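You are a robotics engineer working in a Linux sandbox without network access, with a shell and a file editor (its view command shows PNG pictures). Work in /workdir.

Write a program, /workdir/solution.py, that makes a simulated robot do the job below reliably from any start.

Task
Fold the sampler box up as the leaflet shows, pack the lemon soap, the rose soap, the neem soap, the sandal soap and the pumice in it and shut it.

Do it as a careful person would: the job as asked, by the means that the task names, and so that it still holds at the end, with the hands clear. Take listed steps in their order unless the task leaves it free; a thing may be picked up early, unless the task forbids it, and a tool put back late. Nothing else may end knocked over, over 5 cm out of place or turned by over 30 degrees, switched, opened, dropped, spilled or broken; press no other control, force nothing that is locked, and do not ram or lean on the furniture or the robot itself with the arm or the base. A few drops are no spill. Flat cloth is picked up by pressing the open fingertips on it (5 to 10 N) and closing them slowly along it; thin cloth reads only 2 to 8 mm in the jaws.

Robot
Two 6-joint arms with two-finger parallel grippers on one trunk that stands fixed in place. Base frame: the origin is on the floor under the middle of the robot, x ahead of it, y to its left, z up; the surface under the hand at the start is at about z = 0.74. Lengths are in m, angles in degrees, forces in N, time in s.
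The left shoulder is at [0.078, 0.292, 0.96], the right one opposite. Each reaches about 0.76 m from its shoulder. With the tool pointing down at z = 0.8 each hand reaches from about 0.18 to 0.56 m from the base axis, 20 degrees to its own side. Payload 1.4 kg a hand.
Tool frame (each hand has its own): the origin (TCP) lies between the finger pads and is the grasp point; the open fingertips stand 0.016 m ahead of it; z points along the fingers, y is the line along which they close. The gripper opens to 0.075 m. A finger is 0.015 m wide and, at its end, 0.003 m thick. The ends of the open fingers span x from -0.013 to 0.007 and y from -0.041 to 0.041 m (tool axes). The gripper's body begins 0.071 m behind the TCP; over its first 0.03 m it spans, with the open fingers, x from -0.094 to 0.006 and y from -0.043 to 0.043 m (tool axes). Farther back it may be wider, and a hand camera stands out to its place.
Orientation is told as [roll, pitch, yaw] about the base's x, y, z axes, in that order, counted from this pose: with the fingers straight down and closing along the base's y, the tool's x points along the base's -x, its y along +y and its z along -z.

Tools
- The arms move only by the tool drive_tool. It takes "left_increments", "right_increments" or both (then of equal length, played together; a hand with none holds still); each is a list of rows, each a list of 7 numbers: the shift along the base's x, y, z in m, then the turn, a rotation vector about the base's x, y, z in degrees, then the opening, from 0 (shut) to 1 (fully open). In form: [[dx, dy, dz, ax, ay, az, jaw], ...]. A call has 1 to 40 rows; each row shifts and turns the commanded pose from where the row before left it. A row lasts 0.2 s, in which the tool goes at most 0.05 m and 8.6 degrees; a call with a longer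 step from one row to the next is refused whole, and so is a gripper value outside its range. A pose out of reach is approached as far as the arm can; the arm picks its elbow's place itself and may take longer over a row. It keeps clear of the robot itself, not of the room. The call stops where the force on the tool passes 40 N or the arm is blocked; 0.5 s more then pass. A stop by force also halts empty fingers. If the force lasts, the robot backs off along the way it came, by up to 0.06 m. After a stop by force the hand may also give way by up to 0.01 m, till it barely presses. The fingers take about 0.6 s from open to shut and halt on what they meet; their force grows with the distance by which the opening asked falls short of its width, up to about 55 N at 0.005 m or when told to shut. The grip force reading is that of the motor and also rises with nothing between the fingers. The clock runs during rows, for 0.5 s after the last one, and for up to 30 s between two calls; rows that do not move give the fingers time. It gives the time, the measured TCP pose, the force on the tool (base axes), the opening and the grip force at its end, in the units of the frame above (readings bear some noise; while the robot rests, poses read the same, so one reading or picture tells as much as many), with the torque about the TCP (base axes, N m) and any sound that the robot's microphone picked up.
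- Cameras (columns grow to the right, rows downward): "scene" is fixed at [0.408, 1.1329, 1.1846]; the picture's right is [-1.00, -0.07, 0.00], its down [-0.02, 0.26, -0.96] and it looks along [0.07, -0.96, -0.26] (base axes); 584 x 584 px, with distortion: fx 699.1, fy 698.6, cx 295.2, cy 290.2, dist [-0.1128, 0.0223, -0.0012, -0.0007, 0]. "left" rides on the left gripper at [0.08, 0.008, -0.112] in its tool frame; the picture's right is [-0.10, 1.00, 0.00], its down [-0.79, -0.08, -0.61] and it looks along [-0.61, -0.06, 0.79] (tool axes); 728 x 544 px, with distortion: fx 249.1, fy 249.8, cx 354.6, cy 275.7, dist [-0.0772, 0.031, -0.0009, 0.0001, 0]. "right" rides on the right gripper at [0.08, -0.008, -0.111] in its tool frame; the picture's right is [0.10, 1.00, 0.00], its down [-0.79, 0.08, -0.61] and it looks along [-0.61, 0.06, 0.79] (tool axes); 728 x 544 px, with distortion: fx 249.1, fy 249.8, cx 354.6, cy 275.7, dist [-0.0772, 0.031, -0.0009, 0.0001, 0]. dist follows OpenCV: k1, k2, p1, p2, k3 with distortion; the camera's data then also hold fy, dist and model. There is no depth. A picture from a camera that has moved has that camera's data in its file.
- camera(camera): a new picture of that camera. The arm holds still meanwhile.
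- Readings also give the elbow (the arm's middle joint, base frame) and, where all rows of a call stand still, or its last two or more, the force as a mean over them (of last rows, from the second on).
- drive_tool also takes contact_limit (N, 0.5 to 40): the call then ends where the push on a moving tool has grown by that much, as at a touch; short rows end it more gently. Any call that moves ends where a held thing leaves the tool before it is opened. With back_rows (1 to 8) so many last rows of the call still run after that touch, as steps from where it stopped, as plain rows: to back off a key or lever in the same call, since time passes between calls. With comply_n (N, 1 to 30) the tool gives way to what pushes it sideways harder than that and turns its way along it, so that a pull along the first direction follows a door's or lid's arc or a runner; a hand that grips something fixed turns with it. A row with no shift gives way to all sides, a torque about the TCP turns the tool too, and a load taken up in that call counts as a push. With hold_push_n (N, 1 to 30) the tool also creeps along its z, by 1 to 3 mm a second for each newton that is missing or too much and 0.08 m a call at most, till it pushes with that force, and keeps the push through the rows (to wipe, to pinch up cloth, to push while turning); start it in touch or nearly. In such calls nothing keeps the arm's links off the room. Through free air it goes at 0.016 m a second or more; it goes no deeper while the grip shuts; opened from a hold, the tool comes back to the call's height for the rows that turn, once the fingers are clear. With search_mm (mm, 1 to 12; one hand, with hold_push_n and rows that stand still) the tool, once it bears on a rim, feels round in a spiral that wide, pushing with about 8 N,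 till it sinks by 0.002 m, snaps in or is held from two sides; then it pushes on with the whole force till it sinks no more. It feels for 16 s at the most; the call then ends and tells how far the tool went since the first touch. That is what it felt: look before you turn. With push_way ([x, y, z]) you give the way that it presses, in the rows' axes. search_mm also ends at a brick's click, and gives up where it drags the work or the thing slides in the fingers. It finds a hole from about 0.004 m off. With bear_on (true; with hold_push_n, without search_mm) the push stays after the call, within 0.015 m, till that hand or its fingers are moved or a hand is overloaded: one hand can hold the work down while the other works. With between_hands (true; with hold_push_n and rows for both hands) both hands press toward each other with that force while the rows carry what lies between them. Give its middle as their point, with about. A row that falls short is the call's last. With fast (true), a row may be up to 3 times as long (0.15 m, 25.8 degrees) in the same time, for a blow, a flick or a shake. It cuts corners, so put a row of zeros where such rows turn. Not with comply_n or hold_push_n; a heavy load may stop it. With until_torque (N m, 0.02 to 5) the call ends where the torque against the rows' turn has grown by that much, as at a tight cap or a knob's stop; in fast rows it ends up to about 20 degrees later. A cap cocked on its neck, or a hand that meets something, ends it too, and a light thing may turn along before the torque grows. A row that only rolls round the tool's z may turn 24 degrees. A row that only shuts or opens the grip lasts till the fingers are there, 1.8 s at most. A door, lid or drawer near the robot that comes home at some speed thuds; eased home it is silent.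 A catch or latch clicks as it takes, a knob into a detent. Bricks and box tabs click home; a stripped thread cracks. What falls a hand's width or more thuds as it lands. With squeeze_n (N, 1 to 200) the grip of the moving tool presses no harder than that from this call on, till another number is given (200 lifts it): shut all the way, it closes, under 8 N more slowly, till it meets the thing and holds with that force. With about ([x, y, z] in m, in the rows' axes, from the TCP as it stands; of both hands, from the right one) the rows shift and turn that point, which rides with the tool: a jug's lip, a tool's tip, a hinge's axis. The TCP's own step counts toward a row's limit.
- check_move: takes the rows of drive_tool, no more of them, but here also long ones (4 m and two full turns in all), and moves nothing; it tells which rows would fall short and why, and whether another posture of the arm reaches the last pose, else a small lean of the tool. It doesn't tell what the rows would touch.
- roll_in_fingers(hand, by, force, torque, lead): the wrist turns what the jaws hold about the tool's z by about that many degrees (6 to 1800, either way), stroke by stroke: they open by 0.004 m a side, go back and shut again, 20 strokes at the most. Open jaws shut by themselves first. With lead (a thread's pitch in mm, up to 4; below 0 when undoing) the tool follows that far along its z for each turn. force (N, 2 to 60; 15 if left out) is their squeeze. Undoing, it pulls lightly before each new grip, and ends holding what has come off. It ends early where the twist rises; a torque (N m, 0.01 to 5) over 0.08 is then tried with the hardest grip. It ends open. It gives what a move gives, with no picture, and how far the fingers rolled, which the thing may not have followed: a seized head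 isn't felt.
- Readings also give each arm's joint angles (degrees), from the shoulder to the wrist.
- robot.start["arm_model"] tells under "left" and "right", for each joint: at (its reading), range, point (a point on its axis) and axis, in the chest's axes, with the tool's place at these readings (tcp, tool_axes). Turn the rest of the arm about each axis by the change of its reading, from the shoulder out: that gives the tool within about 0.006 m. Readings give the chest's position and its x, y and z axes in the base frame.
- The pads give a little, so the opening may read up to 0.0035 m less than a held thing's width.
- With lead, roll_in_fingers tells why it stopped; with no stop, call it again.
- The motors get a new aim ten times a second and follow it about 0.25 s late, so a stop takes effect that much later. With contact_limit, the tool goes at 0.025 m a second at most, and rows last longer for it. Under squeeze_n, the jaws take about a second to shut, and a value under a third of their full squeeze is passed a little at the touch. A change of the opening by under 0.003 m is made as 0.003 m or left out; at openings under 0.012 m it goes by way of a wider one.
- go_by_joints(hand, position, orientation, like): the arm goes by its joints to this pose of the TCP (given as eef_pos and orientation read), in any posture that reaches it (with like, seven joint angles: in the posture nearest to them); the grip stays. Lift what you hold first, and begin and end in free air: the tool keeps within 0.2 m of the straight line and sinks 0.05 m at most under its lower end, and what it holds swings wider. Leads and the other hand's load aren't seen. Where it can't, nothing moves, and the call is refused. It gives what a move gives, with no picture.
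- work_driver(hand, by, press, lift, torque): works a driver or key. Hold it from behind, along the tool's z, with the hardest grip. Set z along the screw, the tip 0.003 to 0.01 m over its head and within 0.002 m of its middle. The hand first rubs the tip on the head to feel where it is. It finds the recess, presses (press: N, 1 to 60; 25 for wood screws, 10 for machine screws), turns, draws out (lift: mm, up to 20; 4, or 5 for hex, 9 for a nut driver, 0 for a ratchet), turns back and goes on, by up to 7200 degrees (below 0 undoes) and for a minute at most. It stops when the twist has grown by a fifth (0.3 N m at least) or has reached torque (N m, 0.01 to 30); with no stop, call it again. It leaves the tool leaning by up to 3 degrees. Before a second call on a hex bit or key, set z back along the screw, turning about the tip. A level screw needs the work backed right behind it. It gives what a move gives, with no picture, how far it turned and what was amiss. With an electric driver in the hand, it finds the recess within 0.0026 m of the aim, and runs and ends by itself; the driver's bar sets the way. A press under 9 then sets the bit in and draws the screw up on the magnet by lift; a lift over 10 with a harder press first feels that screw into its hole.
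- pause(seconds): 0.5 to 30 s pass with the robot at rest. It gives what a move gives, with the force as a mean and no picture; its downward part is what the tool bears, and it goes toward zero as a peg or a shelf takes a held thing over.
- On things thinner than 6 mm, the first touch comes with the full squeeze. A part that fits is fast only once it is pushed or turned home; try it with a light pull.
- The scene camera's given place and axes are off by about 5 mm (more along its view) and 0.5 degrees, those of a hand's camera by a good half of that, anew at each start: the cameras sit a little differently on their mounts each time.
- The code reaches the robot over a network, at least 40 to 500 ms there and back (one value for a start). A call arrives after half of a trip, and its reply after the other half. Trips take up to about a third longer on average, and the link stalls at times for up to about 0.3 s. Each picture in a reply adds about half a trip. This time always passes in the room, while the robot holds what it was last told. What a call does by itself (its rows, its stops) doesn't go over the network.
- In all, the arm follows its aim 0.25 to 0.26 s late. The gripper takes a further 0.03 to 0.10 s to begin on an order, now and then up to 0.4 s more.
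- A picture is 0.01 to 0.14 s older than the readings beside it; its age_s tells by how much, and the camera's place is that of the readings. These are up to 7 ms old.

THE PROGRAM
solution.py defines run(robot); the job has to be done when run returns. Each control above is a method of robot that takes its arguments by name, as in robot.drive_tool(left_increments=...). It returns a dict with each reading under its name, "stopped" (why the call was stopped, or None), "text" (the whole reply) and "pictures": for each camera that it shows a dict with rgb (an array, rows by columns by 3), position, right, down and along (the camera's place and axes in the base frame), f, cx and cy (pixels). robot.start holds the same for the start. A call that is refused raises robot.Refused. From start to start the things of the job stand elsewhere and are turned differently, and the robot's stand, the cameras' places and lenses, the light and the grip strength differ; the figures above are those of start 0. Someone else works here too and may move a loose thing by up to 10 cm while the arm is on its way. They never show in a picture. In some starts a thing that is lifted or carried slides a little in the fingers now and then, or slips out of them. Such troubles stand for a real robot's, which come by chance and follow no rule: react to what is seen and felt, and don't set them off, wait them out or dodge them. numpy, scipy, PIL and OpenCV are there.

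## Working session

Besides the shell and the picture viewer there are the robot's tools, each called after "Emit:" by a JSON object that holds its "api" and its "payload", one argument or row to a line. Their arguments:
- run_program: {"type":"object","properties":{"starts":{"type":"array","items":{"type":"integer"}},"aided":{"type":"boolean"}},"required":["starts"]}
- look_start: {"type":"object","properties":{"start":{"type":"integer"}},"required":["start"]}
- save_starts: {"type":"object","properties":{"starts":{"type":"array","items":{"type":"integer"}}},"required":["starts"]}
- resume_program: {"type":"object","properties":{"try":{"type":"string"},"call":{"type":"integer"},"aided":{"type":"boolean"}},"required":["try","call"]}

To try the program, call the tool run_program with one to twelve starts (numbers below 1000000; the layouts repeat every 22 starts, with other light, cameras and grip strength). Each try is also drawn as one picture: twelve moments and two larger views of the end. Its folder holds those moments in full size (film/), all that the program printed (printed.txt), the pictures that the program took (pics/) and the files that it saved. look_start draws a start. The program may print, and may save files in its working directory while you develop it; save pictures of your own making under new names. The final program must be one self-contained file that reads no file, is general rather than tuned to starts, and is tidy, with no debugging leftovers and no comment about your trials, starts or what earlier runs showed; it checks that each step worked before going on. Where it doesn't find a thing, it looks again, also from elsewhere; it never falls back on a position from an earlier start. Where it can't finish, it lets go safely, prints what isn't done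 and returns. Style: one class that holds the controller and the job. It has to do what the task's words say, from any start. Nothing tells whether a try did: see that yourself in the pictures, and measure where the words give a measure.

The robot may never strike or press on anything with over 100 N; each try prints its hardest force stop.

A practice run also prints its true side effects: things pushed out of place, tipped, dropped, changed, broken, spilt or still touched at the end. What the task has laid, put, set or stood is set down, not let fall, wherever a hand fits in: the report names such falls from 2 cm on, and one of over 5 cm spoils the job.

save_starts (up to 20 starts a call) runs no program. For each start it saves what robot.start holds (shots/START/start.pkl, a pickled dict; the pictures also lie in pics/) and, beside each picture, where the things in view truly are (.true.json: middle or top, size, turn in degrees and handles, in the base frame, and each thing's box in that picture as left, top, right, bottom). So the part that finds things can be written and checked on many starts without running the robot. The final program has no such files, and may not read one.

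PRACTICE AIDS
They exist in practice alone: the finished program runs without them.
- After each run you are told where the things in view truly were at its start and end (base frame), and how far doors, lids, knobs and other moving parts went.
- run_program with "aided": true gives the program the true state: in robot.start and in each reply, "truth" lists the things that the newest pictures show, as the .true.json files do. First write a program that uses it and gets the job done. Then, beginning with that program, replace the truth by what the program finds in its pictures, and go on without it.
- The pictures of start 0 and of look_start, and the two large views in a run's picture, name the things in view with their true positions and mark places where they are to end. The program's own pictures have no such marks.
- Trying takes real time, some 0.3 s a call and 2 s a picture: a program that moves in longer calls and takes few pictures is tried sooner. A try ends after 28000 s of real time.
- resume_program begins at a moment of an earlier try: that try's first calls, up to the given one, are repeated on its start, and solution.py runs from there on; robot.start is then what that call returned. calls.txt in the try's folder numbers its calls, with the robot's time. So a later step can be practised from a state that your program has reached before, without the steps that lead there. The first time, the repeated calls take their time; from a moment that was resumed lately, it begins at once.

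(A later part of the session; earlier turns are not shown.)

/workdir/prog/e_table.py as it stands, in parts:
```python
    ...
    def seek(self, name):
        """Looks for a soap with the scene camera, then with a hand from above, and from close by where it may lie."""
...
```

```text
truly, at the end (base frame, m): sampler box middle [0.377, 0.048, 0.741], turned -99.0 degrees; red tray middle [0.352, -0.38, 0.754], turned -90.0 degrees; sampler box right side middle [0.364, -0.032, 0.766], turned to 90.1 degrees (shut 90.0, open 0.0); sampler box left side middle [0.39, 0.129, 0.766], turned to 89.6 degrees (shut 90.0, open 0.0); sampler box left lid wing middle [0.393, 0.12, 0.771], turned to 100.6 degrees (shut 90.0, open 0.0); bristle head middle [0.515, -0.325, 0.758], turned -90.0 degrees; sampler box wall top middle [0.316, 0.058, 0.791], turned to 80.4 degrees (shut 90.0, open 0.0); sampler box front wall middle [0.313, 0.059, 0.766], turned to 89.5 degrees (shut 90.0, open 0.0); sampler box inner wall middle [0.32, 0.057, 0.767], turned to 98.7 degrees (shut 90.0, open 0.0); sampler box lid flap middle [0.324, 0.057, 0.766], turned to 85.4 degrees (shut 90.0, open 0.0); sampler box left back ear middle [0.446, 0.092, 0.766], turned to 89.4 degrees (shut 90.0, open 0.0); sampler box lid middle [0.384, 0.047, 0.788], turned to 94.3 degrees (shut 90.0, open 0.0); drip dish middle [0.525, -0.43, 0.756], turned -90.0 degrees; drain grid middle [0.585, -0.245, 0.748], turned -90.0 degrees; sampler box back wall middle [0.441, 0.038, 0.766], turned to 87.6 degrees (shut 90.0, open 0.0); soap chamber middle [0.605, -0.34, 0.759], turned -90.0 degrees
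truly, parts that move: sampler box right back ear turns from 90 (shut) to 0 (open) degrees: 0 at the start, -59.2 to 155.6 on the way, 89.4 at the end; sampler box left front ear turns from 90 (shut) to 0 (open) degrees: -0 at the start, -59 to 152.4 on the way, 89.6 at the end; sampler box left side turns from 90 (shut) to 0 (open) degrees: -0 at the start, -0 to 154.8 on the way, 89.6 at the end; sampler box inner wall turns from 90 (shut) to 0 (open) degrees: -0 at the start, -0 to 109.6 on the way, 98.7 at the end; sampler box wall top turns from 90 (shut) to 0 (open) degrees: -0 at the start, -0 to 97.7 on the way, 80.4 at the end; sampler box front wall turns from 90 (shut) to 0 (open) degrees: -0 at the start, -0 to 90.5 on the way, 89.5 at the end; sampler box right side turns from 90 (shut) to 0 (open) degrees: -0 at the start, -0 to 155.6 on the way, 90.1 at the end; sampler box right front ear turns from 90 (shut) to 0 (open) degrees: -0 at the start, -61.8 to 153.6 on the way, 89.6 at the end
Trouble while trying to pack the soaps and the pumice: dropped on purpose
Trouble while trying to pack the soaps and the pumice: dropped on purpose
Trouble while trying to pack the soaps and the pumice: dropped on purpose
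Trouble while trying to pack the soaps and the pumice: dropped on purpose
Trouble while trying to pack the soaps and the pumice: dropped on purpose
Trouble while trying to pack the soaps and the pumice: dropped on purpose

start 191: the program ran to its end; ended at 1199 s after 685 calls; force stops 0; side effects: bar lemon was dropped, not set down; bar pumice was dropped, not set down; lemon soap was let fall 5 cm into its place; pumice was let fall 5 cm into its place; picture: runs/133_start191/film.png
truly, at the start (base frame, m): sampler box middle [0.322, -0.09, 0.741], turned -82.0 degrees; lemon soap middle [0.262, 0.107, 0.749], turned 105.0 degrees; sampler box inside top [0.323, -0.09, 0.743], turned -82.0 degrees; rose soap middle [0.557, -0.259, 0.749], turned -156.0 degrees; neem soap middle [0.21, 0.196, 0.749], turned 178.0 degrees; sandal soap middle [0.425, -0.266, 0.749], turned 31.0 degrees; pumice middle [0.537, 0.097, 0.749], turned -12.0 degrees; sampler box right side middle [0.337, -0.195, 0.741], turned to -0.0 degrees (shut 90.0, open 0.0); sampler box right front ear middle [0.247, -0.208, 0.741], turned to -0.0 degrees (shut 90.0, open 0.0); sampler box front wall middle [0.233, -0.102, 0.741], turned to -0.0 degrees (shut 90.0, open 0.0); sampler box wall top middle [0.206, -0.106, 0.741], turned to -0.0 degrees (shut 90.0, open 0.0); sampler box inner wall middle [0.179, -0.11, 0.741], turned to -0.0 degrees (shut 90.0, open 0.0); sampler box right back ear middle [0.424, -0.183, 0.741], turned to 0.0 degrees (shut 90.0, open 0.0); sampler box back wall middle [0.41, -0.078, 0.741], turned to -0.0 degrees (shut 90.0, open 0.0); sampler box left side middle [0.307, 0.015, 0.741], turned to -0.0 degrees (shut 90.0, open 0.0);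 sampler box left front ear middle [0.217, 0.002, 0.741], turned to -0.0 degrees (shut 90.0, open 0.0)
truly, at the end (base frame, m): sampler box middle [0.36, -0.076, 0.741], turned -90.0 degrees; lemon soap middle [0.337, -0.117, 0.752], turned -20.0 degrees; sampler box inside top [0.362, -0.076, 0.743], turned -90.0 degrees; rose soap middle [0.332, -0.041, 0.752], turned 89.0 degrees; neem soap middle [0.263, 0.211, 0.749], turned 178.0 degrees; sandal soap middle [0.387, -0.03, 0.752], turned 0.0 degrees; pumice middle [0.339, -0.21, 0.749], turned -29.0 degrees; red tray middle [0.302, -0.53, 0.754], turned -90.0 degrees; sampler box right side middle [0.36, -0.158, 0.766], turned to 90.0 degrees (shut 90.0, open 0.0); bristle head middle [0.465, -0.475, 0.758], turned -90.0 degrees; sampler box left side middle [0.36, 0.005, 0.766], turned to 89.9 degrees (shut 90.0, open 0.0); drain grid middle [0.535, -0.395, 0.748], turned -90.0 degrees; sampler box right lid wing middle [0.482, -0.15, 0.836], turned to 100.2 degrees (shut 90.0, open 0.0); sampler box right back ear middle [0.421, -0.13, 0.766], turned to 89.3 degrees (shut 90.0, open 0.0); sampler box wall top middle [0.298, -0.076, 0.791], turned to 79.9 degrees (shut 90.0, open 0.0); sampler box left lid wing middle [0.482, -0.003, 0.836], turned to 100.5 degrees (shut 90.0, open 0.0)
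truly, parts that move: sampler box right side turns from 90 (shut) to 0 (open) degrees: -0 at the start, -0 to 155.9 on the way, 90 at the end; sampler box right front ear turns from 90 (shut) to 0 (open) degrees: -0 at the start, -62.7 to 153.1 on the way, 89.6 at the end; sampler box front wall turns from 90 (shut) to 0 (open) degrees: -0 at the start, -0 to 90.5 on the way, 89.5 at the end; sampler box wall top turns from 90 (shut) to 0 (open) degrees: -0 at the start, -0 to 97.7 on the way, 79.9 at the end; sampler box inner wall turns from 90 (shut) to 0 (open) degrees: -0 at the start, -0 to 111.5 on the way, 99.1 at the end; sampler box right back ear turns from 90 (shut) to 0 (open) degrees: 0 at the start, -58.8 to 153.6 on the way, 89.3 at the end; sampler box back wall turns from 90 (shut) to 0 (open) degrees: -0 at the start, -0.8 to 90.5 on the way, 42.2 at the end; sampler box left side turns from 90 (shut) to 0 (open) degrees: -0 at the start, -0 to 154.8 on the way, 89.9 at the end
Trouble while trying to fold the lid: the fingers missed the card
Trouble while trying to pack the soaps and the pumice: dropped on purpose
Trouble while trying to pack the soaps and the pumice: dropped on purpose
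Trouble while trying to pack the soaps and the pumice: dropped on purpose
Trouble while trying to pack the soaps and the pumice: dropped on purpose
Trouble while trying to pack the soaps and the pumice: dropped on purpose
Not done: pack the soaps and the pumice; shut the lid; press the lid home

start 194: the program ran to its end; ended at 1463 s after 779 calls; force stops 0; side effects: rose soap was let fall 4 cm into its place; sandal soap was let fall 4 cm into its place; picture: runs/133_start194/film.png
truly, at the start (base frame, m): sampler box middle [0.294, -0.065, 0.741], turned -106.0 degrees; lemon soap middle [0.54, 0.086, 0.749], turned -39.0 degrees; sampler box inside top [0.296, -0.065, 0.743], turned -106.0 degrees; rose soap middle [0.567, -0.248, 0.749], turned 110.0 degrees; neem soap middle [0.333, 0.188, 0.749], turned -40.0 degrees; sandal soap middle [0.249, -0.272, 0.749], turned -139.0 degrees; pumice middle [0.524, 0.184, 0.749], turned 78.0 degrees; sampler box right side middle [0.266, -0.167, 0.741], turned to -0.0 degrees (shut 90.0, open 0.0); sampler box back wall middle [0.38, -0.089, 0.741], turned to -0.0 degrees (shut 90.0, open 0.0); sampler box right back ear middle [0.351, -0.191, 0.741], turned to 0.0 degrees (shut 90.0, open 0.0); sampler box front wall middle [0.208, -0.041, 0.741], turned to -0.0 degrees (shut 90.0, open 0.0); sampler box right front ear middle [0.179, -0.143, 0.741], turned to -0.0 degrees (shut 90.0, open 0.0); sampler box left front ear middle [0.236, 0.062, 0.741], turned to -0.0 degrees (shut 90.0, open 0.0); sampler box left side middle [0.323, 0.037, 0.741], turned to -0.0 degrees (shut 90.0, open 0.0); sampler box wall top middle [0.182, -0.033, 0.741], turned to -0.0 degrees (shut 90.0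, open 0.0); sampler box lid middle [0.461, -0.111, 0.741], turned to -0.0 degrees (shut 90.0, open 0.0)
truly, at the end (base frame, m): red tray middle [0.302, -0.53, 0.754], turned -90.0 degrees; bristle head middle [0.465, -0.475, 0.758], turned -90.0 degrees; sampler box left side middle [0.345, 0.012, 0.766], turned to 90.1 degrees (shut 90.0, open 0.0); sampler box left lid wing middle [0.349, 0.004, 0.773], turned to 100.0 degrees (shut 90.0, open 0.0); sampler box right side middle [0.339, -0.151, 0.766], turned to 89.8 degrees (shut 90.0, open 0.0); sampler box right lid wing middle [0.343, -0.143, 0.773], turned to 99.8 degrees (shut 90.0, open 0.0); drain grid middle [0.535, -0.395, 0.748], turned -90.0 degrees; sampler box left back ear middle [0.406, -0.018, 0.766], turned to 89.4 degrees (shut 90.0, open 0.0); sampler box wall top middle [0.28, -0.067, 0.791], turned to 82.0 degrees (shut 90.0, open 0.0); sampler box right back ear middle [0.401, -0.126, 0.766], turned to 89.4 degrees (shut 90.0, open 0.0); sampler box lid flap middle [0.289, -0.067, 0.771], turned to 87.4 degrees (shut 90.0, open 0.0); sampler box inner wall middle [0.284, -0.067, 0.767], turned to 97.1 degrees (shut 90.0, open 0.0); sampler box front wall middle [0.277, -0.067, 0.766], turned to 89.5 degrees (shut 90.0, open 0.0); sampler box lid middle [0.349, -0.07, 0.791], turned to 92.2 degrees (shut 90.0, open 0.0); drip dish middle [0.475, -0.58, 0.756], turned -90.0 degrees; soap chamber middle [0.555, -0.49, 0.759], turned -90.0 degrees
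truly, parts that move: sampler box right side turns from 90 (shut) to 0 (open) degrees: -0 at the start, -0 to 156.2 on the way, 89.8 at the end; sampler box back wall turns from 90 (shut) to 0 (open) degrees: -0 at the start, -1.8 to 90.5 on the way, 87.4 at the end; sampler box right back ear turns from 90 (shut) to 0 (open) degrees: 0 at the start, -60.4 to 153.6 on the way, 89.4 at the end; sampler box front wall turns from 90 (shut) to 0 (open) degrees: -0 at the start, -0.1 to 90.5 on the way, 89.5 at the end; sampler box right front ear turns from 90 (shut) to 0 (open) degrees: -0 at the start, -63.7 to 150.6 on the way, 89.6 at the end; sampler box left front ear turns from 90 (shut) to 0 (open) degrees: -0 at the start, -62 to 153 on the way, 89.6 at the end; sampler box left side turns from 90 (shut) to 0 (open) degrees: -0 at the start, -0 to 155.7 on the way, 90.1 at the end; sampler box wall top turns from 90 (shut) to 0 (open) degrees: -0 at the start, -0 to 98 on the way, 82 at the end
Trouble while trying to pack the soaps and the pumice: dropped on purpose
Trouble while trying to pack the soaps and the pumice: dropped on purpose
Trouble while trying to pack the soaps and the pumice: dropped on purpose
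Trouble while trying to pack the soaps and the pumice: dropped on purpose
Trouble while trying to pack the soaps and the pumice: dropped on purpose
Trouble while trying to pack the soaps and the pumice: dropped on purpose

start 196: the program ran to its end; ended at 1512 s after 789 calls; force stops 6, the hardest at 48 N; side effects: bar rose was dropped, not set down; lemon soap was let fall 4 cm into its place; rose soap was let fall 5 cm into its place; neem soap was let fall 4 cm into its place; picture: runs/133_start196/film.png
truly, at the start (base frame, m): sampler box middle [0.349, -0.086, 0.741], turned -91.0 degrees; lemon soap middle [0.315, 0.197, 0.749], turned 10.0 degrees; sampler box inside top [0.35, -0.086, 0.743], turned -91.0 degrees; rose soap middle [0.394, -0.285, 0.749], turned 177.0 degrees; neem soap middle [0.589, 0.128, 0.749], turned 51.0 degrees; sandal soap middle [0.283, -0.295, 0.749], turned -59.0 degrees; pumice middle [0.36, 0.101, 0.749], turned -167.0 degrees; sampler box right side middle [0.347, -0.192, 0.741], turned to -0.0 degrees (shut 90.0, open 0.0); sampler box right back ear middle [0.436, -0.193, 0.741], turned to 0.0 degrees (shut 90.0, open 0.0); sampler box right front ear middle [0.257, -0.19, 0.741], turned to -0.0 degrees (shut 90.0, open 0.0); sampler box back wall middle [0.438, -0.087, 0.741], turned to -0.0 degrees (shut 90.0, open 0.0); sampler box front wall middle [0.259, -0.084, 0.741], turned to -0.0 degrees (shut 90.0, open 0.0); sampler box wall top middle [0.232, -0.084, 0.741], turned to -0.0 degrees (shut 90.0, open 0.0); sampler box right lid wing middle [0.523, -0.183, 0.741], turned to 0.0 degrees (shut 90.0, open 0.0); sampler box inner wall middle [0.204, -0.083, 0.741], turned to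 0.0 degrees (shut 90.0, open 0.0); sampler box left front ear middle [0.26, 0.022, 0.741], turned to -0.0 degrees (shut 90.0, open 0.0)
truly, at the end (base frame, m): sampler box middle [0.35, -0.085, 0.741], turned -95.0 degrees; lemon soap middle [0.322, -0.107, 0.752], turned -9.0 degrees; red tray middle [0.302, -0.53, 0.754], turned -90.0 degrees; bristle head middle [0.465, -0.475, 0.758], turned -90.0 degrees; sampler box right lid wing middle [0.346, -0.159, 0.786], turned to 100.0 degrees (shut 90.0, open 0.0); sampler box right side middle [0.342, -0.166, 0.766], turned to 90.0 degrees (shut 90.0, open 0.0); sampler box left lid wing middle [0.36, -0.008, 0.786], turned to 87.6 degrees (shut 90.0, open 0.0); sampler box left side middle [0.357, -0.004, 0.766], turned to 89.2 degrees (shut 90.0, open 0.0); drain grid middle [0.535, -0.395, 0.748], turned -90.0 degrees; sampler box wall top middle [0.288, -0.079, 0.791], turned to 88.4 degrees (shut 90.0, open 0.0); sampler box lid flap middle [0.298, -0.08, 0.795], turned to 93.1 degrees (shut 90.0, open 0.0); drip dish middle [0.475, -0.58, 0.756], turned -90.0 degrees; sampler box left back ear middle [0.416, -0.037, 0.766], turned to 89.3 degrees (shut 90.0, open 0.0); sampler box front wall middle [0.285, -0.079, 0.766], turned to 89.4 degrees (shut 90.0, open 0.0); sampler box inner wall middle [0.292, -0.08, 0.767], turned to 90.7 degrees (shut 90.0, open 0.0); sampler box lid middle [0.359, -0.086, 0.803], turned to 81.7 degrees (shut 90.0, open 0.0)
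truly, parts that move: sampler box right side turns from 90 (shut) to 0 (open) degrees: -0 at the start, -0 to 155.2 on the way, 90 at the end; sampler box right back ear turns from 90 (shut) to 0 (open) degrees: 0 at the start, -59.3 to 152.8 on the way, 89.4 at the end; sampler box right front ear turns from 90 (shut) to 0 (open) degrees: -0 at the start, -60.3 to 153.4 on the way, 89.6 at the end; sampler box back wall turns from 90 (shut) to 0 (open) degrees: -0 at the start, -0.8 to 90.5 on the way, 86.3 at the end; sampler box front wall turns from 90 (shut) to 0 (open) degrees: -0 at the start, -0 to 90.5 on the way, 89.4 at the end; sampler box wall top turns from 90 (shut) to 0 (open) degrees: -0 at the start, -0 to 98.5 on the way, 88.4 at the end; sampler box right lid wing turns from 90 (shut) to 0 (open) degrees: 0 at the start, -0.4 to 172 on the way, 100 at the end; sampler box inner wall turns from 90 (shut) to 0 (open) degrees: 0 at the start, 0 to 110.7 on the way, 90.7 at the end
Trouble while trying to pack the soaps and the pumice: dropped on purpose
Trouble while trying to pack the soaps and the pumice: the box is not to be seen
Trouble while trying to pack the soaps and the pumice: the box is not to be seen
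Trouble while trying to pack the soaps and the pumice: the box is not to be seen
Trouble while trying to pack the soaps and the pumice: dropped on purpose
Trouble while trying to pack the soaps and the pumice: dropped on purpose
Trouble while trying to pack the soaps and the pumice: dropped on purpose
Trouble while trying to pack the soaps and the pumice: dropped on purpose
Trouble while trying to pack the soaps and the pumice: the box is not to be seen
Trouble while trying to press the lid home: stopped in row 16 (right hand): the force on the tool passed its limit at 46 N (the readings are from after the stop); the commanded pose is now the measured one
Trouble while trying to press the lid home: stopped in row 17 (right hand): the force on the tool passed its limit at 48 N (the readings are from after the stop); the commanded pose is now the measured one
Trouble while trying to press the lid home: stopped in row 17 (right hand): the force on the tool passed its limit at 48 N (the readings are from after the stop); the commanded pose is now the measured one
Trouble while trying to press the lid home: stopped in row 17 (right hand): the force on the tool passed its limit at 46 N (the readings are from after the stop); the commanded pose is now the measured one
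Trouble while trying to press the lid home: stopped in row 17 (right hand): the force on the tool passed its limit at 48 N (the readings are from after the stop); the commanded pose is now the measured one
Trouble while trying to press the lid home: stopped in row 17 (right hand): the force on the tool passed its limit at 47 N (the readings are from after the stop); the commanded pose is now the measured one
Not done: press the lid home

start 199: the program ran to its end; ended at 1680 s after 821 calls; force stops 6, the hardest at 52 N; side effects: bar sandal was dropped, not set down; bar rose was dropped, not set down; lemon soap was let fall 4 cm into its place; rose soap was let fall 6 cm into its place; sandal soap was let fall 5 cm into its place; picture: runs/133_start199/film.png
truly, at the start (base frame, m): sampler box middle [0.415, -0.055, 0.741], turned -78.0 degrees; lemon soap middle [0.317, 0.212, 0.749], turned 87.0 degrees; sampler box inside top [0.417, -0.055, 0.743], turned -78.0 degrees; rose soap middle [0.315, -0.247, 0.749], turned 68.0 degrees; neem soap middle [0.5, 0.223, 0.749], turned -72.0 degrees; sandal soap middle [0.311, -0.318, 0.749], turned 17.0 degrees; pumice middle [0.428, 0.207, 0.749], turned -22.0 degrees; sampler box right front ear middle [0.348, -0.177, 0.741], turned to -0.0 degrees (shut 90.0, open 0.0); sampler box right side middle [0.436, -0.159, 0.741], turned to -0.0 degrees (shut 90.0, open 0.0); sampler box front wall middle [0.328, -0.073, 0.741], turned to -0.0 degrees (shut 90.0, open 0.0); sampler box wall top middle [0.3, -0.078, 0.741], turned to -0.0 degrees (shut 90.0, open 0.0); sampler box inner wall middle [0.273, -0.084, 0.741], turned to -0.0 degrees (shut 90.0, open 0.0); sampler box right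 back ear middle [0.523, -0.141, 0.741], turned to 0.0 degrees (shut 90.0, open 0.0); sampler box back wall middle [0.503, -0.037, 0.741], turned to -0.0 degrees (shut 90.0, open 0.0); sampler box left front ear middle [0.305, 0.031, 0.741], turned to -0.0 degrees (shut 90.0, open 0.0); sampler box left side middle [0.394, 0.049, 0.741], turned to -0.0 degrees (shut 90.0, open 0.0)
truly, at the end (base frame, m): sampler box middle [0.359, -0.065, 0.741], turned -86.0 degrees; neem soap middle [0.328, -0.033, 0.752], turned 98.0 degrees; pumice middle [0.314, -0.023, 0.788], turned -176.0 degrees; red tray middle [0.352, -0.48, 0.754], turned -90.0 degrees; sampler box left lid wing middle [0.357, 0.009, 0.788], turned to 99.8 degrees (shut 90.0, open 0.0); sampler box right lid wing middle [0.366, -0.138, 0.788], turned to 100.1 degrees (shut 90.0, open 0.0); sampler box left side middle [0.354, 0.016, 0.766], turned to 90.0 degrees (shut 90.0, open 0.0); sampler box right side middle [0.364, -0.146, 0.766], turned to 91.0 degrees (shut 90.0, open 0.0); bristle head middle [0.515, -0.425, 0.758], turned -90.0 degrees; sampler box left back ear middle [0.417, -0.007, 0.766], turned to 89.4 degrees (shut 90.0, open 0.0); sampler box lid flap middle [0.308, -0.068, 0.798], turned to 93.3 degrees (shut 90.0, open 0.0); sampler box wall top middle [0.298, -0.069, 0.791], turned to 84.6 degrees (shut 90.0, open 0.0); sampler box front wall middle [0.294, -0.069, 0.766], turned to 89.4 degrees (shut 90.0, open 0.0); sampler box inner wall middle [0.301, -0.069, 0.767], turned to 94.5 degrees (shut 90.0, open 0.0); sampler box lid middle [0.369, -0.064, 0.804], turned to 80.3 degrees (shut 90.0, open 0.0); drip dish middle [0.525, -0.53, 0.756], turned -90.0 degrees
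truly, parts that move: sampler box right front ear turns from 90 (shut) to 0 (open) degrees: -0 at the start, -60.4 to 152.5 on the way, 89.6 at the end; sampler box right side turns from 90 (shut) to 0 (open) degrees: -0 at the start, -0 to 155.2 on the way, 91 at the end; sampler box front wall turns from 90 (shut) to 0 (open) degrees: -0 at the start, -0 to 90.4 on the way, 89.4 at the end; sampler box wall top turns from 90 (shut) to 0 (open) degrees: -0 at the start, -0 to 97.7 on the way, 84.6 at the end; sampler box inner wall turns from 90 (shut) to 0 (open) degrees: -0 at the start, -0 to 111 on the way, 94.5 at the end; sampler box right back ear turns from 90 (shut) to 0 (open) degrees: 0 at the start, -57.5 to 153.9 on the way, 89.4 at the end; sampler box back wall turns from 90 (shut) to 0 (open) degrees: -0 at the start, -0.7 to 90.5 on the way, 86.2 at the end; sampler box left front ear turns from 90 (shut) to 0 (open) degrees: -0 at the start, -60 to 156.2 on the way, 89.6 at the end
Trouble while trying to pack the soaps and the pumice: dropped on purpose
Trouble while trying to pack the soaps and the pumice: dropped on purpose
Trouble while trying to pack the soaps and the pumice: dropped on purpose
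Trouble while trying to pack the soaps and the pumice: dropped on purpose
Trouble while trying to pack the soaps and the pumice: dropped on purpose
Trouble while trying to pack the soaps and the pumice: the fingers missed the pumice
Trouble while trying to pack the soaps and the pumice: the fingers missed the pumice
Trouble while trying to pack the soaps and the pumice: the fingers missed the pumice
Trouble while trying to pack the soaps and the pumice: the fingers missed the pumice
Trouble while trying to pack the soaps and the pumice: the fingers missed the pumice
Trouble while trying to pack the soaps and the pumice: the fingers missed the pumice
Trouble while trying to pack the soaps and the pumice: the fingers missed the pumice
Trouble while trying to press the lid home: stopped in row 16 (right hand): the force on the tool passed its limit at 50 N (the readings are from after the stop); the commanded pose is now the measured one
Trouble while trying to press the lid home: stopped in row 17 (right hand): the force on the tool passed its limit at 44 N (the readings are from after the stop); the commanded pose is now the measured one
Trouble while trying to press the lid home: stopped in row 17 (right hand): the force on the tool passed its limit at 46 N (the readings are from after the stop); the commanded pose is now the measured one
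Trouble while trying to press the lid home: stopped in row 17 (right hand): the force on the tool passed its limit at 52 N (the readings are from after the stop); the commanded pose is now the measured one
Trouble while trying to press the lid home: stopped in row 17 (right hand): the force on the tool passed its limit at 48 N (the readings are from after the stop); the commanded pose is now the measured one
Trouble while trying to press the lid home: stopped in row 17 (right hand): the force on the tool passed its limit at 45 N (the readings are from after the stop); the commanded pose is now the measured one
Not done: press the lid home

start 201: the program ran to its end; ended at 1570 s after 748 calls; force stops 0; side effects: bar lemon was dropped, not set down; bar neem was dropped, not set down; lemon soap was let fall 6 cm into its place; neem soap was let fall 6 cm into its place; picture: runs/133_start201/film.png
truly, at the start (base frame, m): sampler box middle [0.401, -0.044, 0.741], turned -90.0 degrees; lemon soap middle [0.463, 0.152, 0.749], turned -16.0 degrees; sampler box inside top [0.403, -0.044, 0.743], turned -90.0 degrees; rose soap middle [0.42, -0.282, 0.749], turned 156.0 degrees; neem soap middle [0.366, 0.163, 0.749], turned -94.0 degrees; sandal soap middle [0.687, -0.238, 0.749], turned 126.0 degrees; pumice middle [0.628, 0.173, 0.749], turned -98.0 degrees; sampler box right front ear middle [0.311, -0.151, 0.741], turned to -0.0 degrees (shut 90.0, open 0.0); sampler box front wall middle [0.312, -0.045, 0.741], turned to -0.0 degrees (shut 90.0, open 0.0); sampler box wall top middle [0.284, -0.045, 0.741], turned to -0.0 degrees (shut 90.0, open 0.0); sampler box inner wall middle [0.257, -0.045, 0.741], turned to -0.0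 degrees (shut 90.0, open 0.0); sampler box right side middle [0.402, -0.15, 0.741], turned to -0.0 degrees (shut 90.0, open 0.0); sampler box left front ear middle [0.31, 0.061, 0.741], turned to -0.0 degrees (shut 90.0, open 0.0); sampler box right back ear middle [0.49, -0.15, 0.741], turned to 0.0 degrees (shut 90.0, open 0.0); sampler box left side middle [0.401, 0.062, 0.741], turned to -0.0 degrees (shut 90.0, open 0.0); sampler box back wall middle [0.49, -0.044, 0.741], turned to -0.0 degrees (shut 90.0, open 0.0)
truly, at the end (base frame, m): sampler box middle [0.338, -0.042, 0.741], turned -103.0 degrees; lemon soap middle [0.36, 0.009, 0.752], turned -15.0 degrees; sampler box inside top [0.339, -0.043, 0.743], turned -103.0 degrees; rose soap middle [0.314, 0.001, 0.752], turned -102.0 degrees; neem soap middle [0.334, -0.09, 0.752], turned -5.0 degrees; sandal soap middle [0.299, -0.067, 0.76], turned 79.0 degrees; pumice middle [0.361, -0.047, 0.752], turned -12.0 degrees; sampler box left side middle [0.356, 0.037, 0.766], turned to 90.9 degrees (shut 90.0, open 0.0); sampler box right lid wing middle [0.417, -0.137, 0.824], turned to 100.7 degrees (shut 90.0, open 0.0); sampler box right side middle [0.319, -0.121, 0.766], turned to 90.8 degrees (shut 90.0, open 0.0); red tray middle [0.402, -0.53, 0.754], turned -90.0 degrees; sampler box right back ear middle [0.383, -0.108, 0.766], turned to 93.4 degrees (shut 90.0, open 0.0); sampler box wall top middle [0.278, -0.028, 0.791], turned to 83.7 degrees (shut 90.0, open 0.0); sampler box front wall middle [0.274, -0.028, 0.766], turned to 89.5 degrees (shut 90.0, open 0.0); sampler box inner wall middle [0.281, -0.029, 0.767], turned to 95.4 degrees (shut 90.0, open 0.0); sampler box left lid wing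 middle [0.451, 0.007, 0.824], turned to 100.8 degrees (shut 90.0, open 0.0)
truly, parts that move: sampler box right front ear turns from 90 (shut) to 0 (open) degrees: -0 at the start, -57.3 to 155.6 on the way, 89.6 at the end; sampler box front wall turns from 90 (shut) to 0 (open) degrees: -0 at the start, -0.1 to 90.2 on the way, 89.5 at the end; sampler box wall top turns from 90 (shut) to 0 (open) degrees: -0 at the start, -0 to 98.1 on the way, 83.7 at the end; sampler box inner wall turns from 90 (shut) to 0 (open) degrees: -0 at the start, -0 to 110.6 on the way, 95.4 at the end; sampler box right side turns from 90 (shut) to 0 (open) degrees: -0 at the start, -0 to 154.3 on the way, 90.8 at the end; sampler box left front ear turns from 90 (shut) to 0 (open) degrees: -0 at the start, -44.5 to 150.3 on the way, 89.6 at the end; sampler box right back ear turns from 90 (shut) to 0 (open) degrees: 0 at the start, -57.2 to 158 on the way, 93.4 at the end; sampler box left side turns from 90 (shut) to 0 (open) degrees: -0 at the start, -0 to 150.8 on the way, 90.9 at the end
Trouble while trying to pack the soaps and the pumice: dropped on purpose
Trouble while trying to pack the soaps and the pumice: the fingers missed the rose soap
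Trouble while trying to pack the soaps and the pumice: dropped on purpose
Trouble while trying to pack the soaps and the pumice: dropped on purpose
Trouble while trying to pack the soaps and the pumice: dropped on purpose
Trouble while trying to pack the soaps and the pumice: dropped on purpose
Trouble while trying to pack the soaps and the pumice: dropped on purpose
Trouble while trying to shut the lid: the box has been moved
Trouble while trying to shut the lid: the box is not to be seen
```

```bash
cd /workdir; cat > dev/pk.sh <<'E'
#!/bin/sh
# packing summary
echo "== $2"; sed -n '/===== pack/,/===== shut/p' /workdir/runs/$1_start$2/log.txt | grep -E "SPOT|DROP|TROUBLE" | grep -v "on purpose" | grep -vE "pick:[0-9]*<|seek.* None" | sed -E 's/ t[0-9]+ / /; s/:[0-9]+<[a-z_]*:[0-9]+//; s/ soap//; s/SPOT //; s/ \[[0-9]+,.*//; s/box [0-9/]+ //; s/\.([] ])/\1/g; s/ +/ /g; s/\[ /[/g; s/\[52 34 18\] //; s/tNone//; s/, (False|True)//; s/RuntimeError//' | cut -c1-110
E
for s in 194 195 191; do sh dev/pk.sh 133 $s; done
```

```text
== 194
#360 DROP lemon [42 97 76]
#368 <genexpr> lemon m0.88 [56 93 22] -10 [57 33 45] true [53 103 17] -18 t90 
#370 to_pack lemon m0.92 [55 98 19] -16 [54 24 38] true [53 103 17] -18 t90 
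#372 slide_soap lemon m0.97 [57 103 18] -17 [54 20 36] true [53 103 17] -18 t90 
#378 slide_soap lemon m0.96 [12 136 60] -60 [46 56 63] true [53 103 17] -18 t90 
#380 to_pack lemon m0.79 [49 118 19] -15 [56 39 37] true [53 103 17] -18 t90 
#394 put lemon m0.97 [-26 36 12] 87 true [-27 35 12] 88 t180 (-27, 33)
#402 DROP neem [-7 11 76]
#410 seek neem m0.79 [17 -27 12] 17 true [8 -6 20] 6 t35 
#413 to_pack neem m0.88 [16 -7 22] 7 [55 40 38] true [8 -6 20] 6 t35 
#429 put neem m0.71 [20 49 12] -1 true [16 49 12] 0 t0 (25, 43)
#437 DROP pumice [26 95 76]
#445 seek pumice m0.90 [28 106 17] 6 [52 18 34] true [27 105 17] 6 t90 
#447 to_pack pumice m0.88 [30 98 24] 20 [58 39 48] true [27 105 17] 6 t90 
#449 slide_soap pumice m0.96 [19 105 28] 31 [64 42 54] true [27 105 17] 6 t90 
#455 slide_soap pumice m0.90 [30 100 24] 20 [59 37 48] true [27 105 17] 6 t90 
#457 to_pack pumice m0.88 [33 96 30] 45 [60 48 60] true [27 105 17] 6 t90 
#459 slide_soap pumice m0.93 [24 104 26] 24 [62 40 52] true [27 105 17] 6 t90 
#465 slide_soap pumice m0.84 [37 95 31] 51 [59 50 62] true [27 105 17] 6 t90 
#467 to_pack pumice m0.89 [33 95 21] 10 [54 33 42] true [27 105 17] 6 t90 
#469 slide_soap pumice m0.96 [28 106 19] 8 [55 21 37] true [27 105 17] 6 t90 
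#475 slide_soap pumice m0.81 [23 126 20] -4 [56 39 40] true [30 120 9] 10 t180 
#477 to_pack pumice m0.79 [24 127 22] -7 [57 40 44] true [30 120 9] 10 t180 
#479 slide_soap pumice None true [30 120 9] 10 t180 
#480 slide_soap pumice None true [30 120 9] 10 t180 
#483 seek pumice m0.97 [31 121 9] 10 true [30 120 9] 10 t180 
#485 to_pack pumice None true [30 120 9] 10 t180 
#488 seek pumice m0.98 [31 122 9] 10 true [30 120 9] 10 t180 
#490 to_pack pumice None true [30 120 9] 10 t180 
#493 seek pumice m0.98 [31 122 9] 10 true [30 120 9] 10 t180 
#495 to_pack pumice None true [30 120 9] 10 t180 
#498 seek pumice m0.97 [31 121 9] 11 true [30 120 9] 10 t180 
#500 to_pack pumice m0.80 [20 131 28] -13 [57 42 49] true [30 120 9] 10 t180 
#502 slide_soap pumice m0.99 [30 120 11] 7 [53 35 23] true [30 120 9] 10 t180 
#508 slide_soap pumice m0.97 [28 187 9] 10 true [27 185 9] 11 t180 
#521 put pumice m0.92 [37 -43 12] -2 true [26 -41 12] 0 t180 (25, -43)
#529 nudge pumice m0.91 [34 -48 12] -6 true [27 -41 12] -5 t180 (25, -43)
#538 DROP sandal [23 -53 76]
#545 seek sandal m0.75 [31 -83 9] 4 true [22 -51 30] 9 t0 
#549 to_pack sandal m0.84 [24 -50 26] 6 [53 36 26] true [22 -51 30] 9 t0 
#557 nudge sandal m0.96 [21 -7 20] -5 [53 39 34] true [23 -6 20] -4 t32 
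#566 nudge lemon m0.95 [-25 34 12] 85 true [-27 35 12] 84 t180 (-27, 33)
#574 nudge lemon m0.95 [-24 37 12] 83 true [-27 35 12] 84 t180 (-27, 33)
#582 nudge lemon m0.95 [-24 35 12] 83 true [-27 35 12] 84 t180 (-27, 33)
#590 nudge lemon m0.95 [-24 37 12] 83 true [-27 35 12] 84 t180 (-27, 33)
#593 to_pack sandal m0.93 [20 -7 21] -5 [53 39 34] true [23 -6 20] -4 t33 
#603 DROP sandal [-18 -49 76]
#611 seek sandal m0.72 [-27 -56 12] 86 true [-28 -51 12] 85 t0 
#615 to_pack sandal m0.93 [-30 -50 18] 84 [53 36 24] true [-28 -51 12] 85 t0 
#624 nudge sandal m0.90 [-29 -37 20] 85 [53 36 23] true [-26 -37 12] 86 t0 
#627 to_pack sandal m0.91 [-27 -36 20] 86 [52 35 21] true [-26 -37 12] 86 t0 
#644 put sandal m0.73 [-22 -34 12] 85 true [-23 -32 12] 85 t0 (-27, -33)
#656 put rose m0.93 [114 -177 9] 90 true [116 -175 9] -90 t0 
#664 DROP rose [21 2 76]
#670 <genexpr> rose m0.77 [21 -1 16] -6 [53 37 25] true [22 1 12] -5 t0 
#672 to_pack rose m0.76 [21 -0 15] -6 [52 37 24] true [22 1 12] -5 t0 
#681 nudge sandal m0.69 [-22 -34 12] 84 true [-23 -32 12] 85 t0 (-27, -33)
#684 to_pack rose m0.77 [22 -1 17] -6 [53 37 27] true [22 1 12] -5 t0 
#693 nudge sandal m0.71 [-22 -34 12] 85 true [-23 -32 12] 85 t0 (-27, -33)
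#696 to_pack rose m0.76 [22 -1 16] -6 [53 37 26] true [22 1 12] -5 t0 
#705 nudge sandal m0.70 [-22 -34 12] 85 true [-23 -32 12] 85 t0 (-27, -33)
#708 to_pack rose m0.77 [22 -1 16] -6 [53 37 26] true [22 1 12] -5 t0 
#717 nudge sandal m0.70 [-22 -34 12] 85 true [-23 -32 12] 85 t0 (-27, -33)
#720 to_pack rose m0.77 [21 -1 15] -6 [52 37 24] true [22 1 12] -5 t0 
#729 nudge sandal m0.68 [-22 -34 12] 84 true [-23 -32 12] 85 t0 (-27, -33)
#732 to_pack rose m0.76 [22 -1 16] -6 [53 37 26] true [22 1 12] -5 t0 
#741 nudge sandal m0.70 [-22 -34 12] 85 true [-23 -32 12] 85 t0 (-27, -33)
#744 to_pack rose m0.72 [24 0 12] -5 true [22 1 12] -5 t0 (25, 0)
== 195
#320 DROP lemon [23 54 76]
#326 seek lemon m0.79 [29 42 21] 3 [54 40 36] true [21 52 12] 0 t0 
#328 to_pack lemon m0.92 [19 52 17] -1 [53 34 21] true [21 52 12] 0 t0 
#336 nudge lemon m0.91 [17 53 16] 0 [52 34 19] true [21 52 12] 0 t0 
#338 to_pack lemon m0.92 [19 52 17] -1 [53 34 20] true [21 52 12] 0 t0 
#346 nudge lemon m0.91 [18 53 16] -0 [52 34 19] true [21 52 12] 0 t0 
#348 to_pack lemon m0.92 [19 52 16] -1 [53 34 21] true [21 52 12] 0 t0 
#356 nudge lemon m0.92 [18 53 15] 0 [52 35 20] true [21 52 12] 0 t0 
#358 to_pack lemon m0.92 [19 52 17] -1 [53 34 21] true [21 52 12] 0 t0 
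#366 nudge lemon m0.91 [18 53 15] -0 [52 34 20] true [21 52 12] 0 t0 
#368 to_pack lemon m0.92 [19 52 16] -1 [53 34 22] true [21 52 12] 0 t0 
#376 nudge lemon m0.91 [19 53 14] 0 [52 35 20] true [21 52 12] 0 t0 
#378 to_pack lemon m0.93 [19 52 17] -1 [53 34 21] true [21 52 12] 0 t0 
#386 nudge lemon m0.91 [18 53 16] -0 [52 34 19] true [21 52 12] 0 t0 
#388 to_pack lemon m0.85 [23 54 12] -2 true [21 52 12] 0 t0 (25, 43)
#397 DROP rose [23 -35 76]
#404 <genexpr> rose m0.87 [29 -36 18] 3 [55 35 30] true [23 -34 12] 0 t0 
#406 to_pack rose m0.88 [28 -37 18] 3 [55 35 31] true [23 -34 12] 0 t0 
#421 put rose m0.75 [21 -42 12] -1 true [18 -42 12] -2 t0 (25, -43)
#430 DROP sandal [-64 -41 76]
#435 seek sandal m0.58 [-98 -29 9] -36 true [-102 -29 9] -8 t0 
#438 to_pack sandal m0.91 [-101 -25 11] -8 [52 36 22] true [-102 -29 9] -8 t0 
#453 put sandal m0.78 [29 2 12] -0 true [28 3 12] 0 t0 (25, 0)
#462 DROP pumice [-23 34 76]
#468 seek pumice m0.83 [-20 27 28] 90 [58 43 49] true [-23 36 20] -90 t33 
#470 to_pack pumice m0.92 [-24 36 20] -89 [53 39 33] true [-23 36 20] -90 t33 
#481 DROP pumice [21 -33 76]
#486 seek pumice m0.89 [59 -82 9] -74 true [34 -40 30] -74 t0 
#489 to_pack pumice m0.89 [39 -31 20] -68 [54 35 25] true [34 -40 30] -74 t0 
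#497 nudge rose m0.81 [19 -42 12] -1 true [18 -42 12] -1 t0 (25, -43)
#500 to_pack pumice m0.95 [-29 -40 16] 87 [54 36 27] true [-30 -40 12] 88 t0 
#508 nudge rose m0.79 [20 -42 12] -0 true [18 -42 12] -1 t0 (25, -43)
#510 to_pack pumice m0.95 [-27 -35 16] 87 [53 37 26] true [-28 -35 12] 88 t0 
#518 nudge rose m0.78 [20 -42 12] -2 true [18 -42 12] -1 t0 (25, -43)
#520 to_pack pumice m0.95 [-27 -32 16] 88 [53 36 25] true [-28 -32 12] 88 t0 
#536 put pumice m0.83 [-26 36 12] 89 true [-27 35 12] -90 t0 (-27, 33)
#545 DROP neem [-81 46 76]
#549 seek neem m0.90 [-86 59 17] 88 [52 18 34] true [-85 58 17] 87 t90 
#551 to_pack neem m0.88 [-74 50 24] 75 [58 38 47] true [-85 58 17] 87 t90 
#553 slide_soap neem m0.97 [-86 58 26] -69 [63 41 53] true [-85 58 17] 87 t90 
#559 slide_soap neem m0.98 [-88 48 23] 72 [62 33 47] true [-85 58 17] 87 t90 
#561 to_pack neem m0.88 [-81 53 29] 54 [60 47 58] true [-85 58 17] 87 t90 
#563 slide_soap neem m0.94 [-83 54 20] -88 [55 26 40] true [-85 58 17] 87 t90 
#569 slide_soap neem m0.90 [-63 125 22] 70 [57 33 45] true [-68 127 17] 77 t90 
#571 to_pack neem m0.90 [-55 123 21] 84 [54 37 41] true [-69 127 17] 77 t90 
#573 slide_soap neem m0.91 [-59 122 26] 57 [59 42 51] true [-69 127 17] 77 t90 
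#579 slide_soap neem m0.90 [-61 123 23] 68 [57 38 46] true [-69 127 17] 77 t90 
#581 to_pack neem m0.90 [-54 121 27] 52 [60 44 53] true [-69 127 17] 77 t90 
#583 slide_soap neem m0.92 [-64 128 24] -87 [59 39 49] true [-69 127 17] 77 t90 
#589 slide_soap neem m0.95 [-64 125 23] 69 [56 36 45] true [-69 127 17] 77 t90 
#591 to_pack neem m0.90 [-52 119 27] 47 [60 45 55] true [-69 127 17] 77 t90 
#593 slide_soap neem m0.95 [-62 130 21] 82 [55 30 42] true [-69 127 17] 77 t90 
#599 slide_soap neem m0.97 [-59 132 20] 75 [53 31 40] true [-65 131 17] 76 t90 
#601 to_pack neem m0.89 [-59 129 22] 69 [55 39 43] true [-65 131 17] 76 t90 
#603 slide_soap neem m0.97 [-63 130 19] 76 [53 23 37] true [-65 131 17] 76 t90 
#609 slide_soap neem m0.94 [-49 180 17] 77 [52 18 34] true [-49 178 17] 76 t90 
#622 put neem m0.94 [-27 -36 20] 84 [52 18 34] true [-28 -36 20] 83 t90 (-27, -33)
== 191
#354 DROP lemon [-23 -43 76]
#362 seek lemon m0.83 [-22 -47 12] -21 true [-23 -42 12] -20 t0 
#365 to_pack lemon m0.93 [-23 -41 16] -21 [54 36 26] true [-23 -42 12] -20 t0 
#374 nudge lemon m0.89 [-24 -42 19] -23 [55 37 33] true [-22 -42 12] -20 t0 
#377 to_pack lemon m0.93 [-23 -41 16] -20 [54 36 27] true [-22 -42 12] -20 t0 
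#386 nudge lemon m0.89 [-24 -42 19] -22 [55 37 31] true [-22 -41 12] -21 t0 
#389 to_pack lemon m0.93 [-23 -40 16] -20 [54 36 27] true [-22 -41 12] -21 t0 
#398 nudge lemon m0.89 [-24 -43 19] -22 [55 37 32] true [-22 -41 12] -21 t0 
#401 to_pack lemon m0.93 [-23 -40 16] -20 [54 35 26] true [-22 -41 12] -21 t0 
#410 nudge lemon m0.89 [-24 -42 19] -22 [55 37 32] true [-23 -41 12] -21 t0 
#413 to_pack lemon m0.93 [-23 -40 16] -21 [54 36 27] true [-23 -41 12] -21 t0 
#422 nudge lemon m0.88 [-24 -42 19] -22 [55 37 32] true [-23 -41 12] -21 t0 
#425 to_pack lemon m0.93 [-23 -40 17] -20 [54 36 27] true [-23 -41 12] -21 t0 
#434 nudge lemon m0.87 [-23 -42 19] -23 [55 37 32] true [-23 -41 12] -21 t0 
#437 to_pack lemon m0.85 [-22 -42 12] -20 true [-23 -41 12] -21 t0 (-27, -33)
#445 DROP rose [20 -18 76]
#452 seek rose m0.57 [17 -10 12] 0 true [16 -8 12] -2 t0 
#455 to_pack rose m0.80 [16 -8 14] -2 [53 34 21] true [16 -8 12] -2 t0 
#470 put rose m0.82 [-27 35 12] 89 true [-28 35 12] 89 t0 (-27, 33)
#478 DROP sandal [-27 -46 76]
#485 seek sandal m0.78 [-17 -72 12] -19 true [-24 -45 30] -24 t0 
#488 to_pack sandal m0.91 [-26 -45 33] -24 [54 35 26] true [-24 -45 30] -24 t0 
#503 put sandal m0.85 [28 45 12] -1 true [26 46 12] 0 t0 (25, 43)
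#512 DROP pumice [16 -43 76]
#521 seek pumice m0.81 [31 -73 12] 52 true [22 -50 23] -2 t23 
#524 to_pack pumice m0.93 [24 -53 21] -2 [55 35 36] true [22 -50 23] -2 t23 
#532 nudge sandal m0.90 [28 48 12] -2 true [26 46 12] 0 t0 (25, 43)
#534 to_pack pumice m0.94 [27 -42 22] -3 [55 34 39] true [25 -41 22] -4 t26 
#544 DROP pumice [5 -99 76]
#548 seek pumice m0.97 [-21 -135 9] -29 true [-20 -134 9] -29 t180 
#550 to_pack pumice None true [-20 -134 9] -29 t180 
#551 seek pumice m0.98 [-21 -134 9] -29 true [-20 -134 9] -29 t180 
#553 to_pack pumice None true [-20 -134 9] -29 t180 
#554 seek pumice m0.98 [-21 -134 9] -30 true [-20 -134 9] -29 t180 
#556 to_pack pumice None true [-20 -134 9] -29 t180 
#557 seek pumice m0.98 [-21 -135 9] -29 true [-20 -134 9] -29 t180 
#559 to_pack pumice None true [-20 -134 9] -29 t180 
#560 seek pumice m0.98 [-21 -135 9] -30 true [-20 -134 9] -29 t180 
#562 to_pack pumice None true [-20 -134 9] -29 t180 
#563 seek pumice m0.98 [-21 -135 9] -29 true [-20 -134 9] -29 t180 
#565 to_pack pumice None true [-20 -134 9] -29 t180 
#566 seek pumice m0.98 [-21 -135 9] -29 true [-20 -134 9] -29 t180 
#568 to_pack pumice None true [-20 -134 9] -29 t180 
#569 seek pumice m0.98 [-21 -135 9] -30 true [-20 -134 9] -29 t180 
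#571 to_pack pumice None true [-20 -134 9] -29 t180 
#572 seek pumice m0.98 [-21 -135 9] -29 true [-20 -134 9] -29 t180 
#574 to_pack pumice None true [-20 -134 9] -29 t180 
#575 seek pumice m0.98 [-21 -135 9] -29 true [-20 -134 9] -29 t180 
#577 to_pack pumice None true [-20 -134 9] -29 t180 
#578 seek pumice m0.98 [-21 -135 9] -29 true [-20 -134 9] -29 t180 
#580 to_pack pumice None true [-20 -134 9] -29 t180 
#581 seek pumice m0.98 [-21 -135 9] -30 true [-20 -134 9] -29 t180 
#583 to_pack pumice None true [-20 -134 9] -29 t180 
#584 seek pumice m0.98 [-21 -135 9] -30 true [-20 -134 9] -29 t180 
#586 to_pack pumice None true [-20 -134 9] -29 t180 
#587 seek pumice m0.98 [-21 -135 9] -29 true [-20 -134 9] -29 t180 
#589 to_pack pumice None true [-20 -134 9] -29 t180 
#590 seek pumice m0.98 [-21 -135 9] -30 true [-20 -134 9] -29 t180 
#592 to_pack pumice None true [-20 -134 9] -29 t180 
#593 seek pumice m0.98 [-21 -135 9] -29 true [-20 -134 9] -29 t180 
#595 to_pack pumice None true [-20 -134 9] -29 t180 
#596 seek pumice m0.98 [-21 -135 9] -29 true [-20 -134 9] -29 t180 
#598 to_pack pumice None true [-20 -134 9] -29 t180 
#599 seek pumice m0.98 [-21 -135 9] -29 true [-20 -134 9] -29 t180 
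#601 to_pack pumice None true [-20 -134 9] -29 t180 
#602 seek pumice m0.98 [-21 -135 9] -30 true [-20 -134 9] -29 t180 
#604 to_pack pumice None true [-20 -134 9] -29 t180 
#605 seek pumice m0.98 [-21 -135 9] -30 true [-20 -134 9] -29 t180 
#607 to_pack pumice None true [-20 -134 9] -29 t180 
#608 seek pumice m0.98 [-21 -135 9] -30 true [-20 -134 9] -29 t180 
#610 to_pack pumice None true [-20 -134 9] -29 t180 
#611 seek pumice m0.98 [-21 -135 9] -30 true [-20 -134 9] -29 t180 
#613 to_pack pumice None true [-20 -134 9] -29 t180 
#614 seek pumice m0.98 [-21 -135 9] -30 true [-20 -134 9] -29 t180 
#616 to_pack pumice None true [-20 -134 9] -29 t180 
#617 seek pumice m0.98 [-21 -135 9] -30 true [-20 -134 9] -29 t180 
#619 to_pack pumice None true [-20 -134 9] -29 t180 
#620 seek pumice m0.98 [-21 -135 9] -30 true [-20 -134 9] -29 t180 
#622 to_pack pumice None true [-20 -134 9] -29 t180 
#623 seek pumice m0.98 [-21 -135 9] -30 true [-20 -134 9] -29 t180 
#625 to_pack pumice None true [-20 -134 9] -29 t180 
#626 seek pumice m0.98 [-21 -135 9] -30 true [-20 -134 9] -29 t180 
#628 to_pack pumice None true [-20 -134 9] -29 t180 
#629 seek pumice m0.98 [-21 -135 9] -29 true [-20 -134 9] -29 t180 
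#631 to_pack pumice None true [-20 -134 9] -29 t180 
#632 seek pumice m0.98 [-21 -135 9] -30 true [-20 -134 9] -29 t180 
#634 to_pack pumice None true [-20 -134 9] -29 t180 
#635 seek pumice m0.98 [-21 -135 9] -29 true [-20 -134 9] -29 t180 
#637 to_pack pumice None true [-20 -134 9] -29 t180 
#638 seek pumice m0.98 [-21 -135 9] -29 true [-20 -134 9] -29 t180 
#640 to_pack pumice None true [-20 -134 9] -29 t180 
#641 seek pumice m0.98 [-21 -135 9] -30 true [-20 -134 9] -29 t180 
#643 to_pack pumice None true [-20 -134 9] -29 t180 
#644 seek pumice m0.98 [-21 -135 9] -30 true [-20 -134 9] -29 t180 
#646 to_pack pumice None true [-20 -134 9] -29 t180 
#647 seek pumice m0.98 [-21 -135 9] -30 true [-20 -134 9] -29 t180 
#649 to_pack pumice None true [-20 -134 9] -29 t180 
#650 seek pumice m0.98 [-21 -135 9] -30 true [-20 -134 9] -29 t180 
#652 to_pack pumice None true [-20 -134 9] -29 t180 
#653 seek pumice m0.98 [-21 -135 9] -30 true [-20 -134 9] -29 t180 
#655 to_pack pumice None true [-20 -134 9] -29 t180 
#656 seek pumice m0.98 [-21 -135 9] -30 true [-20 -134 9] -29 t180 
#658 to_pack pumice None true [-20 -134 9] -29 t180 
#659 seek pumice m0.98 [-21 -135 9] -30 true [-20 -134 9] -29 t180 
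#661 to_pack pumice None true [-20 -134 9] -29 t180 
#662 seek pumice m0.98 [-21 -135 9] -30 true [-20 -134 9] -29 t180 
#664 to_pack pumice None true [-20 -134 9] -29 t180 
#665 seek pumice m0.98 [-21 -135 9] -29 true [-20 -134 9] -29 t180 
#667 to_pack pumice None true [-20 -134 9] -29 t180 
#668 seek pumice m0.98 [-21 -135 9] -30 true [-20 -134 9] -29 t180 
#670 to_pack pumice None true [-20 -134 9] -29 t180 
#671 seek pumice m0.98 [-21 -135 9] -30 true [-20 -134 9] -29 t180 
#673 to_pack pumice m0.87 [-59 -149 69] 36 [55 45 58] true [-20 -134 9] -29 t180 
#675 slide_soap pumice None true [-20 -134 9] -29 t180 
#676 slide_soap pumice m0.99 [-17 -134 9] -30 true [-20 -134 9] -29 t180 
#678 to_pack pumice None true [-20 -134 9] -29 t180 
#679 seek pumice m0.98 [-21 -135 9] -30 true [-20 -134 9] -29 t180 
#681 to_pack pumice None true [-20 -134 9] -29 t180 
#682 seek pumice m0.98 [-21 -135 9] -30 true [-20 -134 9] -29 t180 
#684 to_pack pumice None true [-20 -134 9] -29 t180 
```

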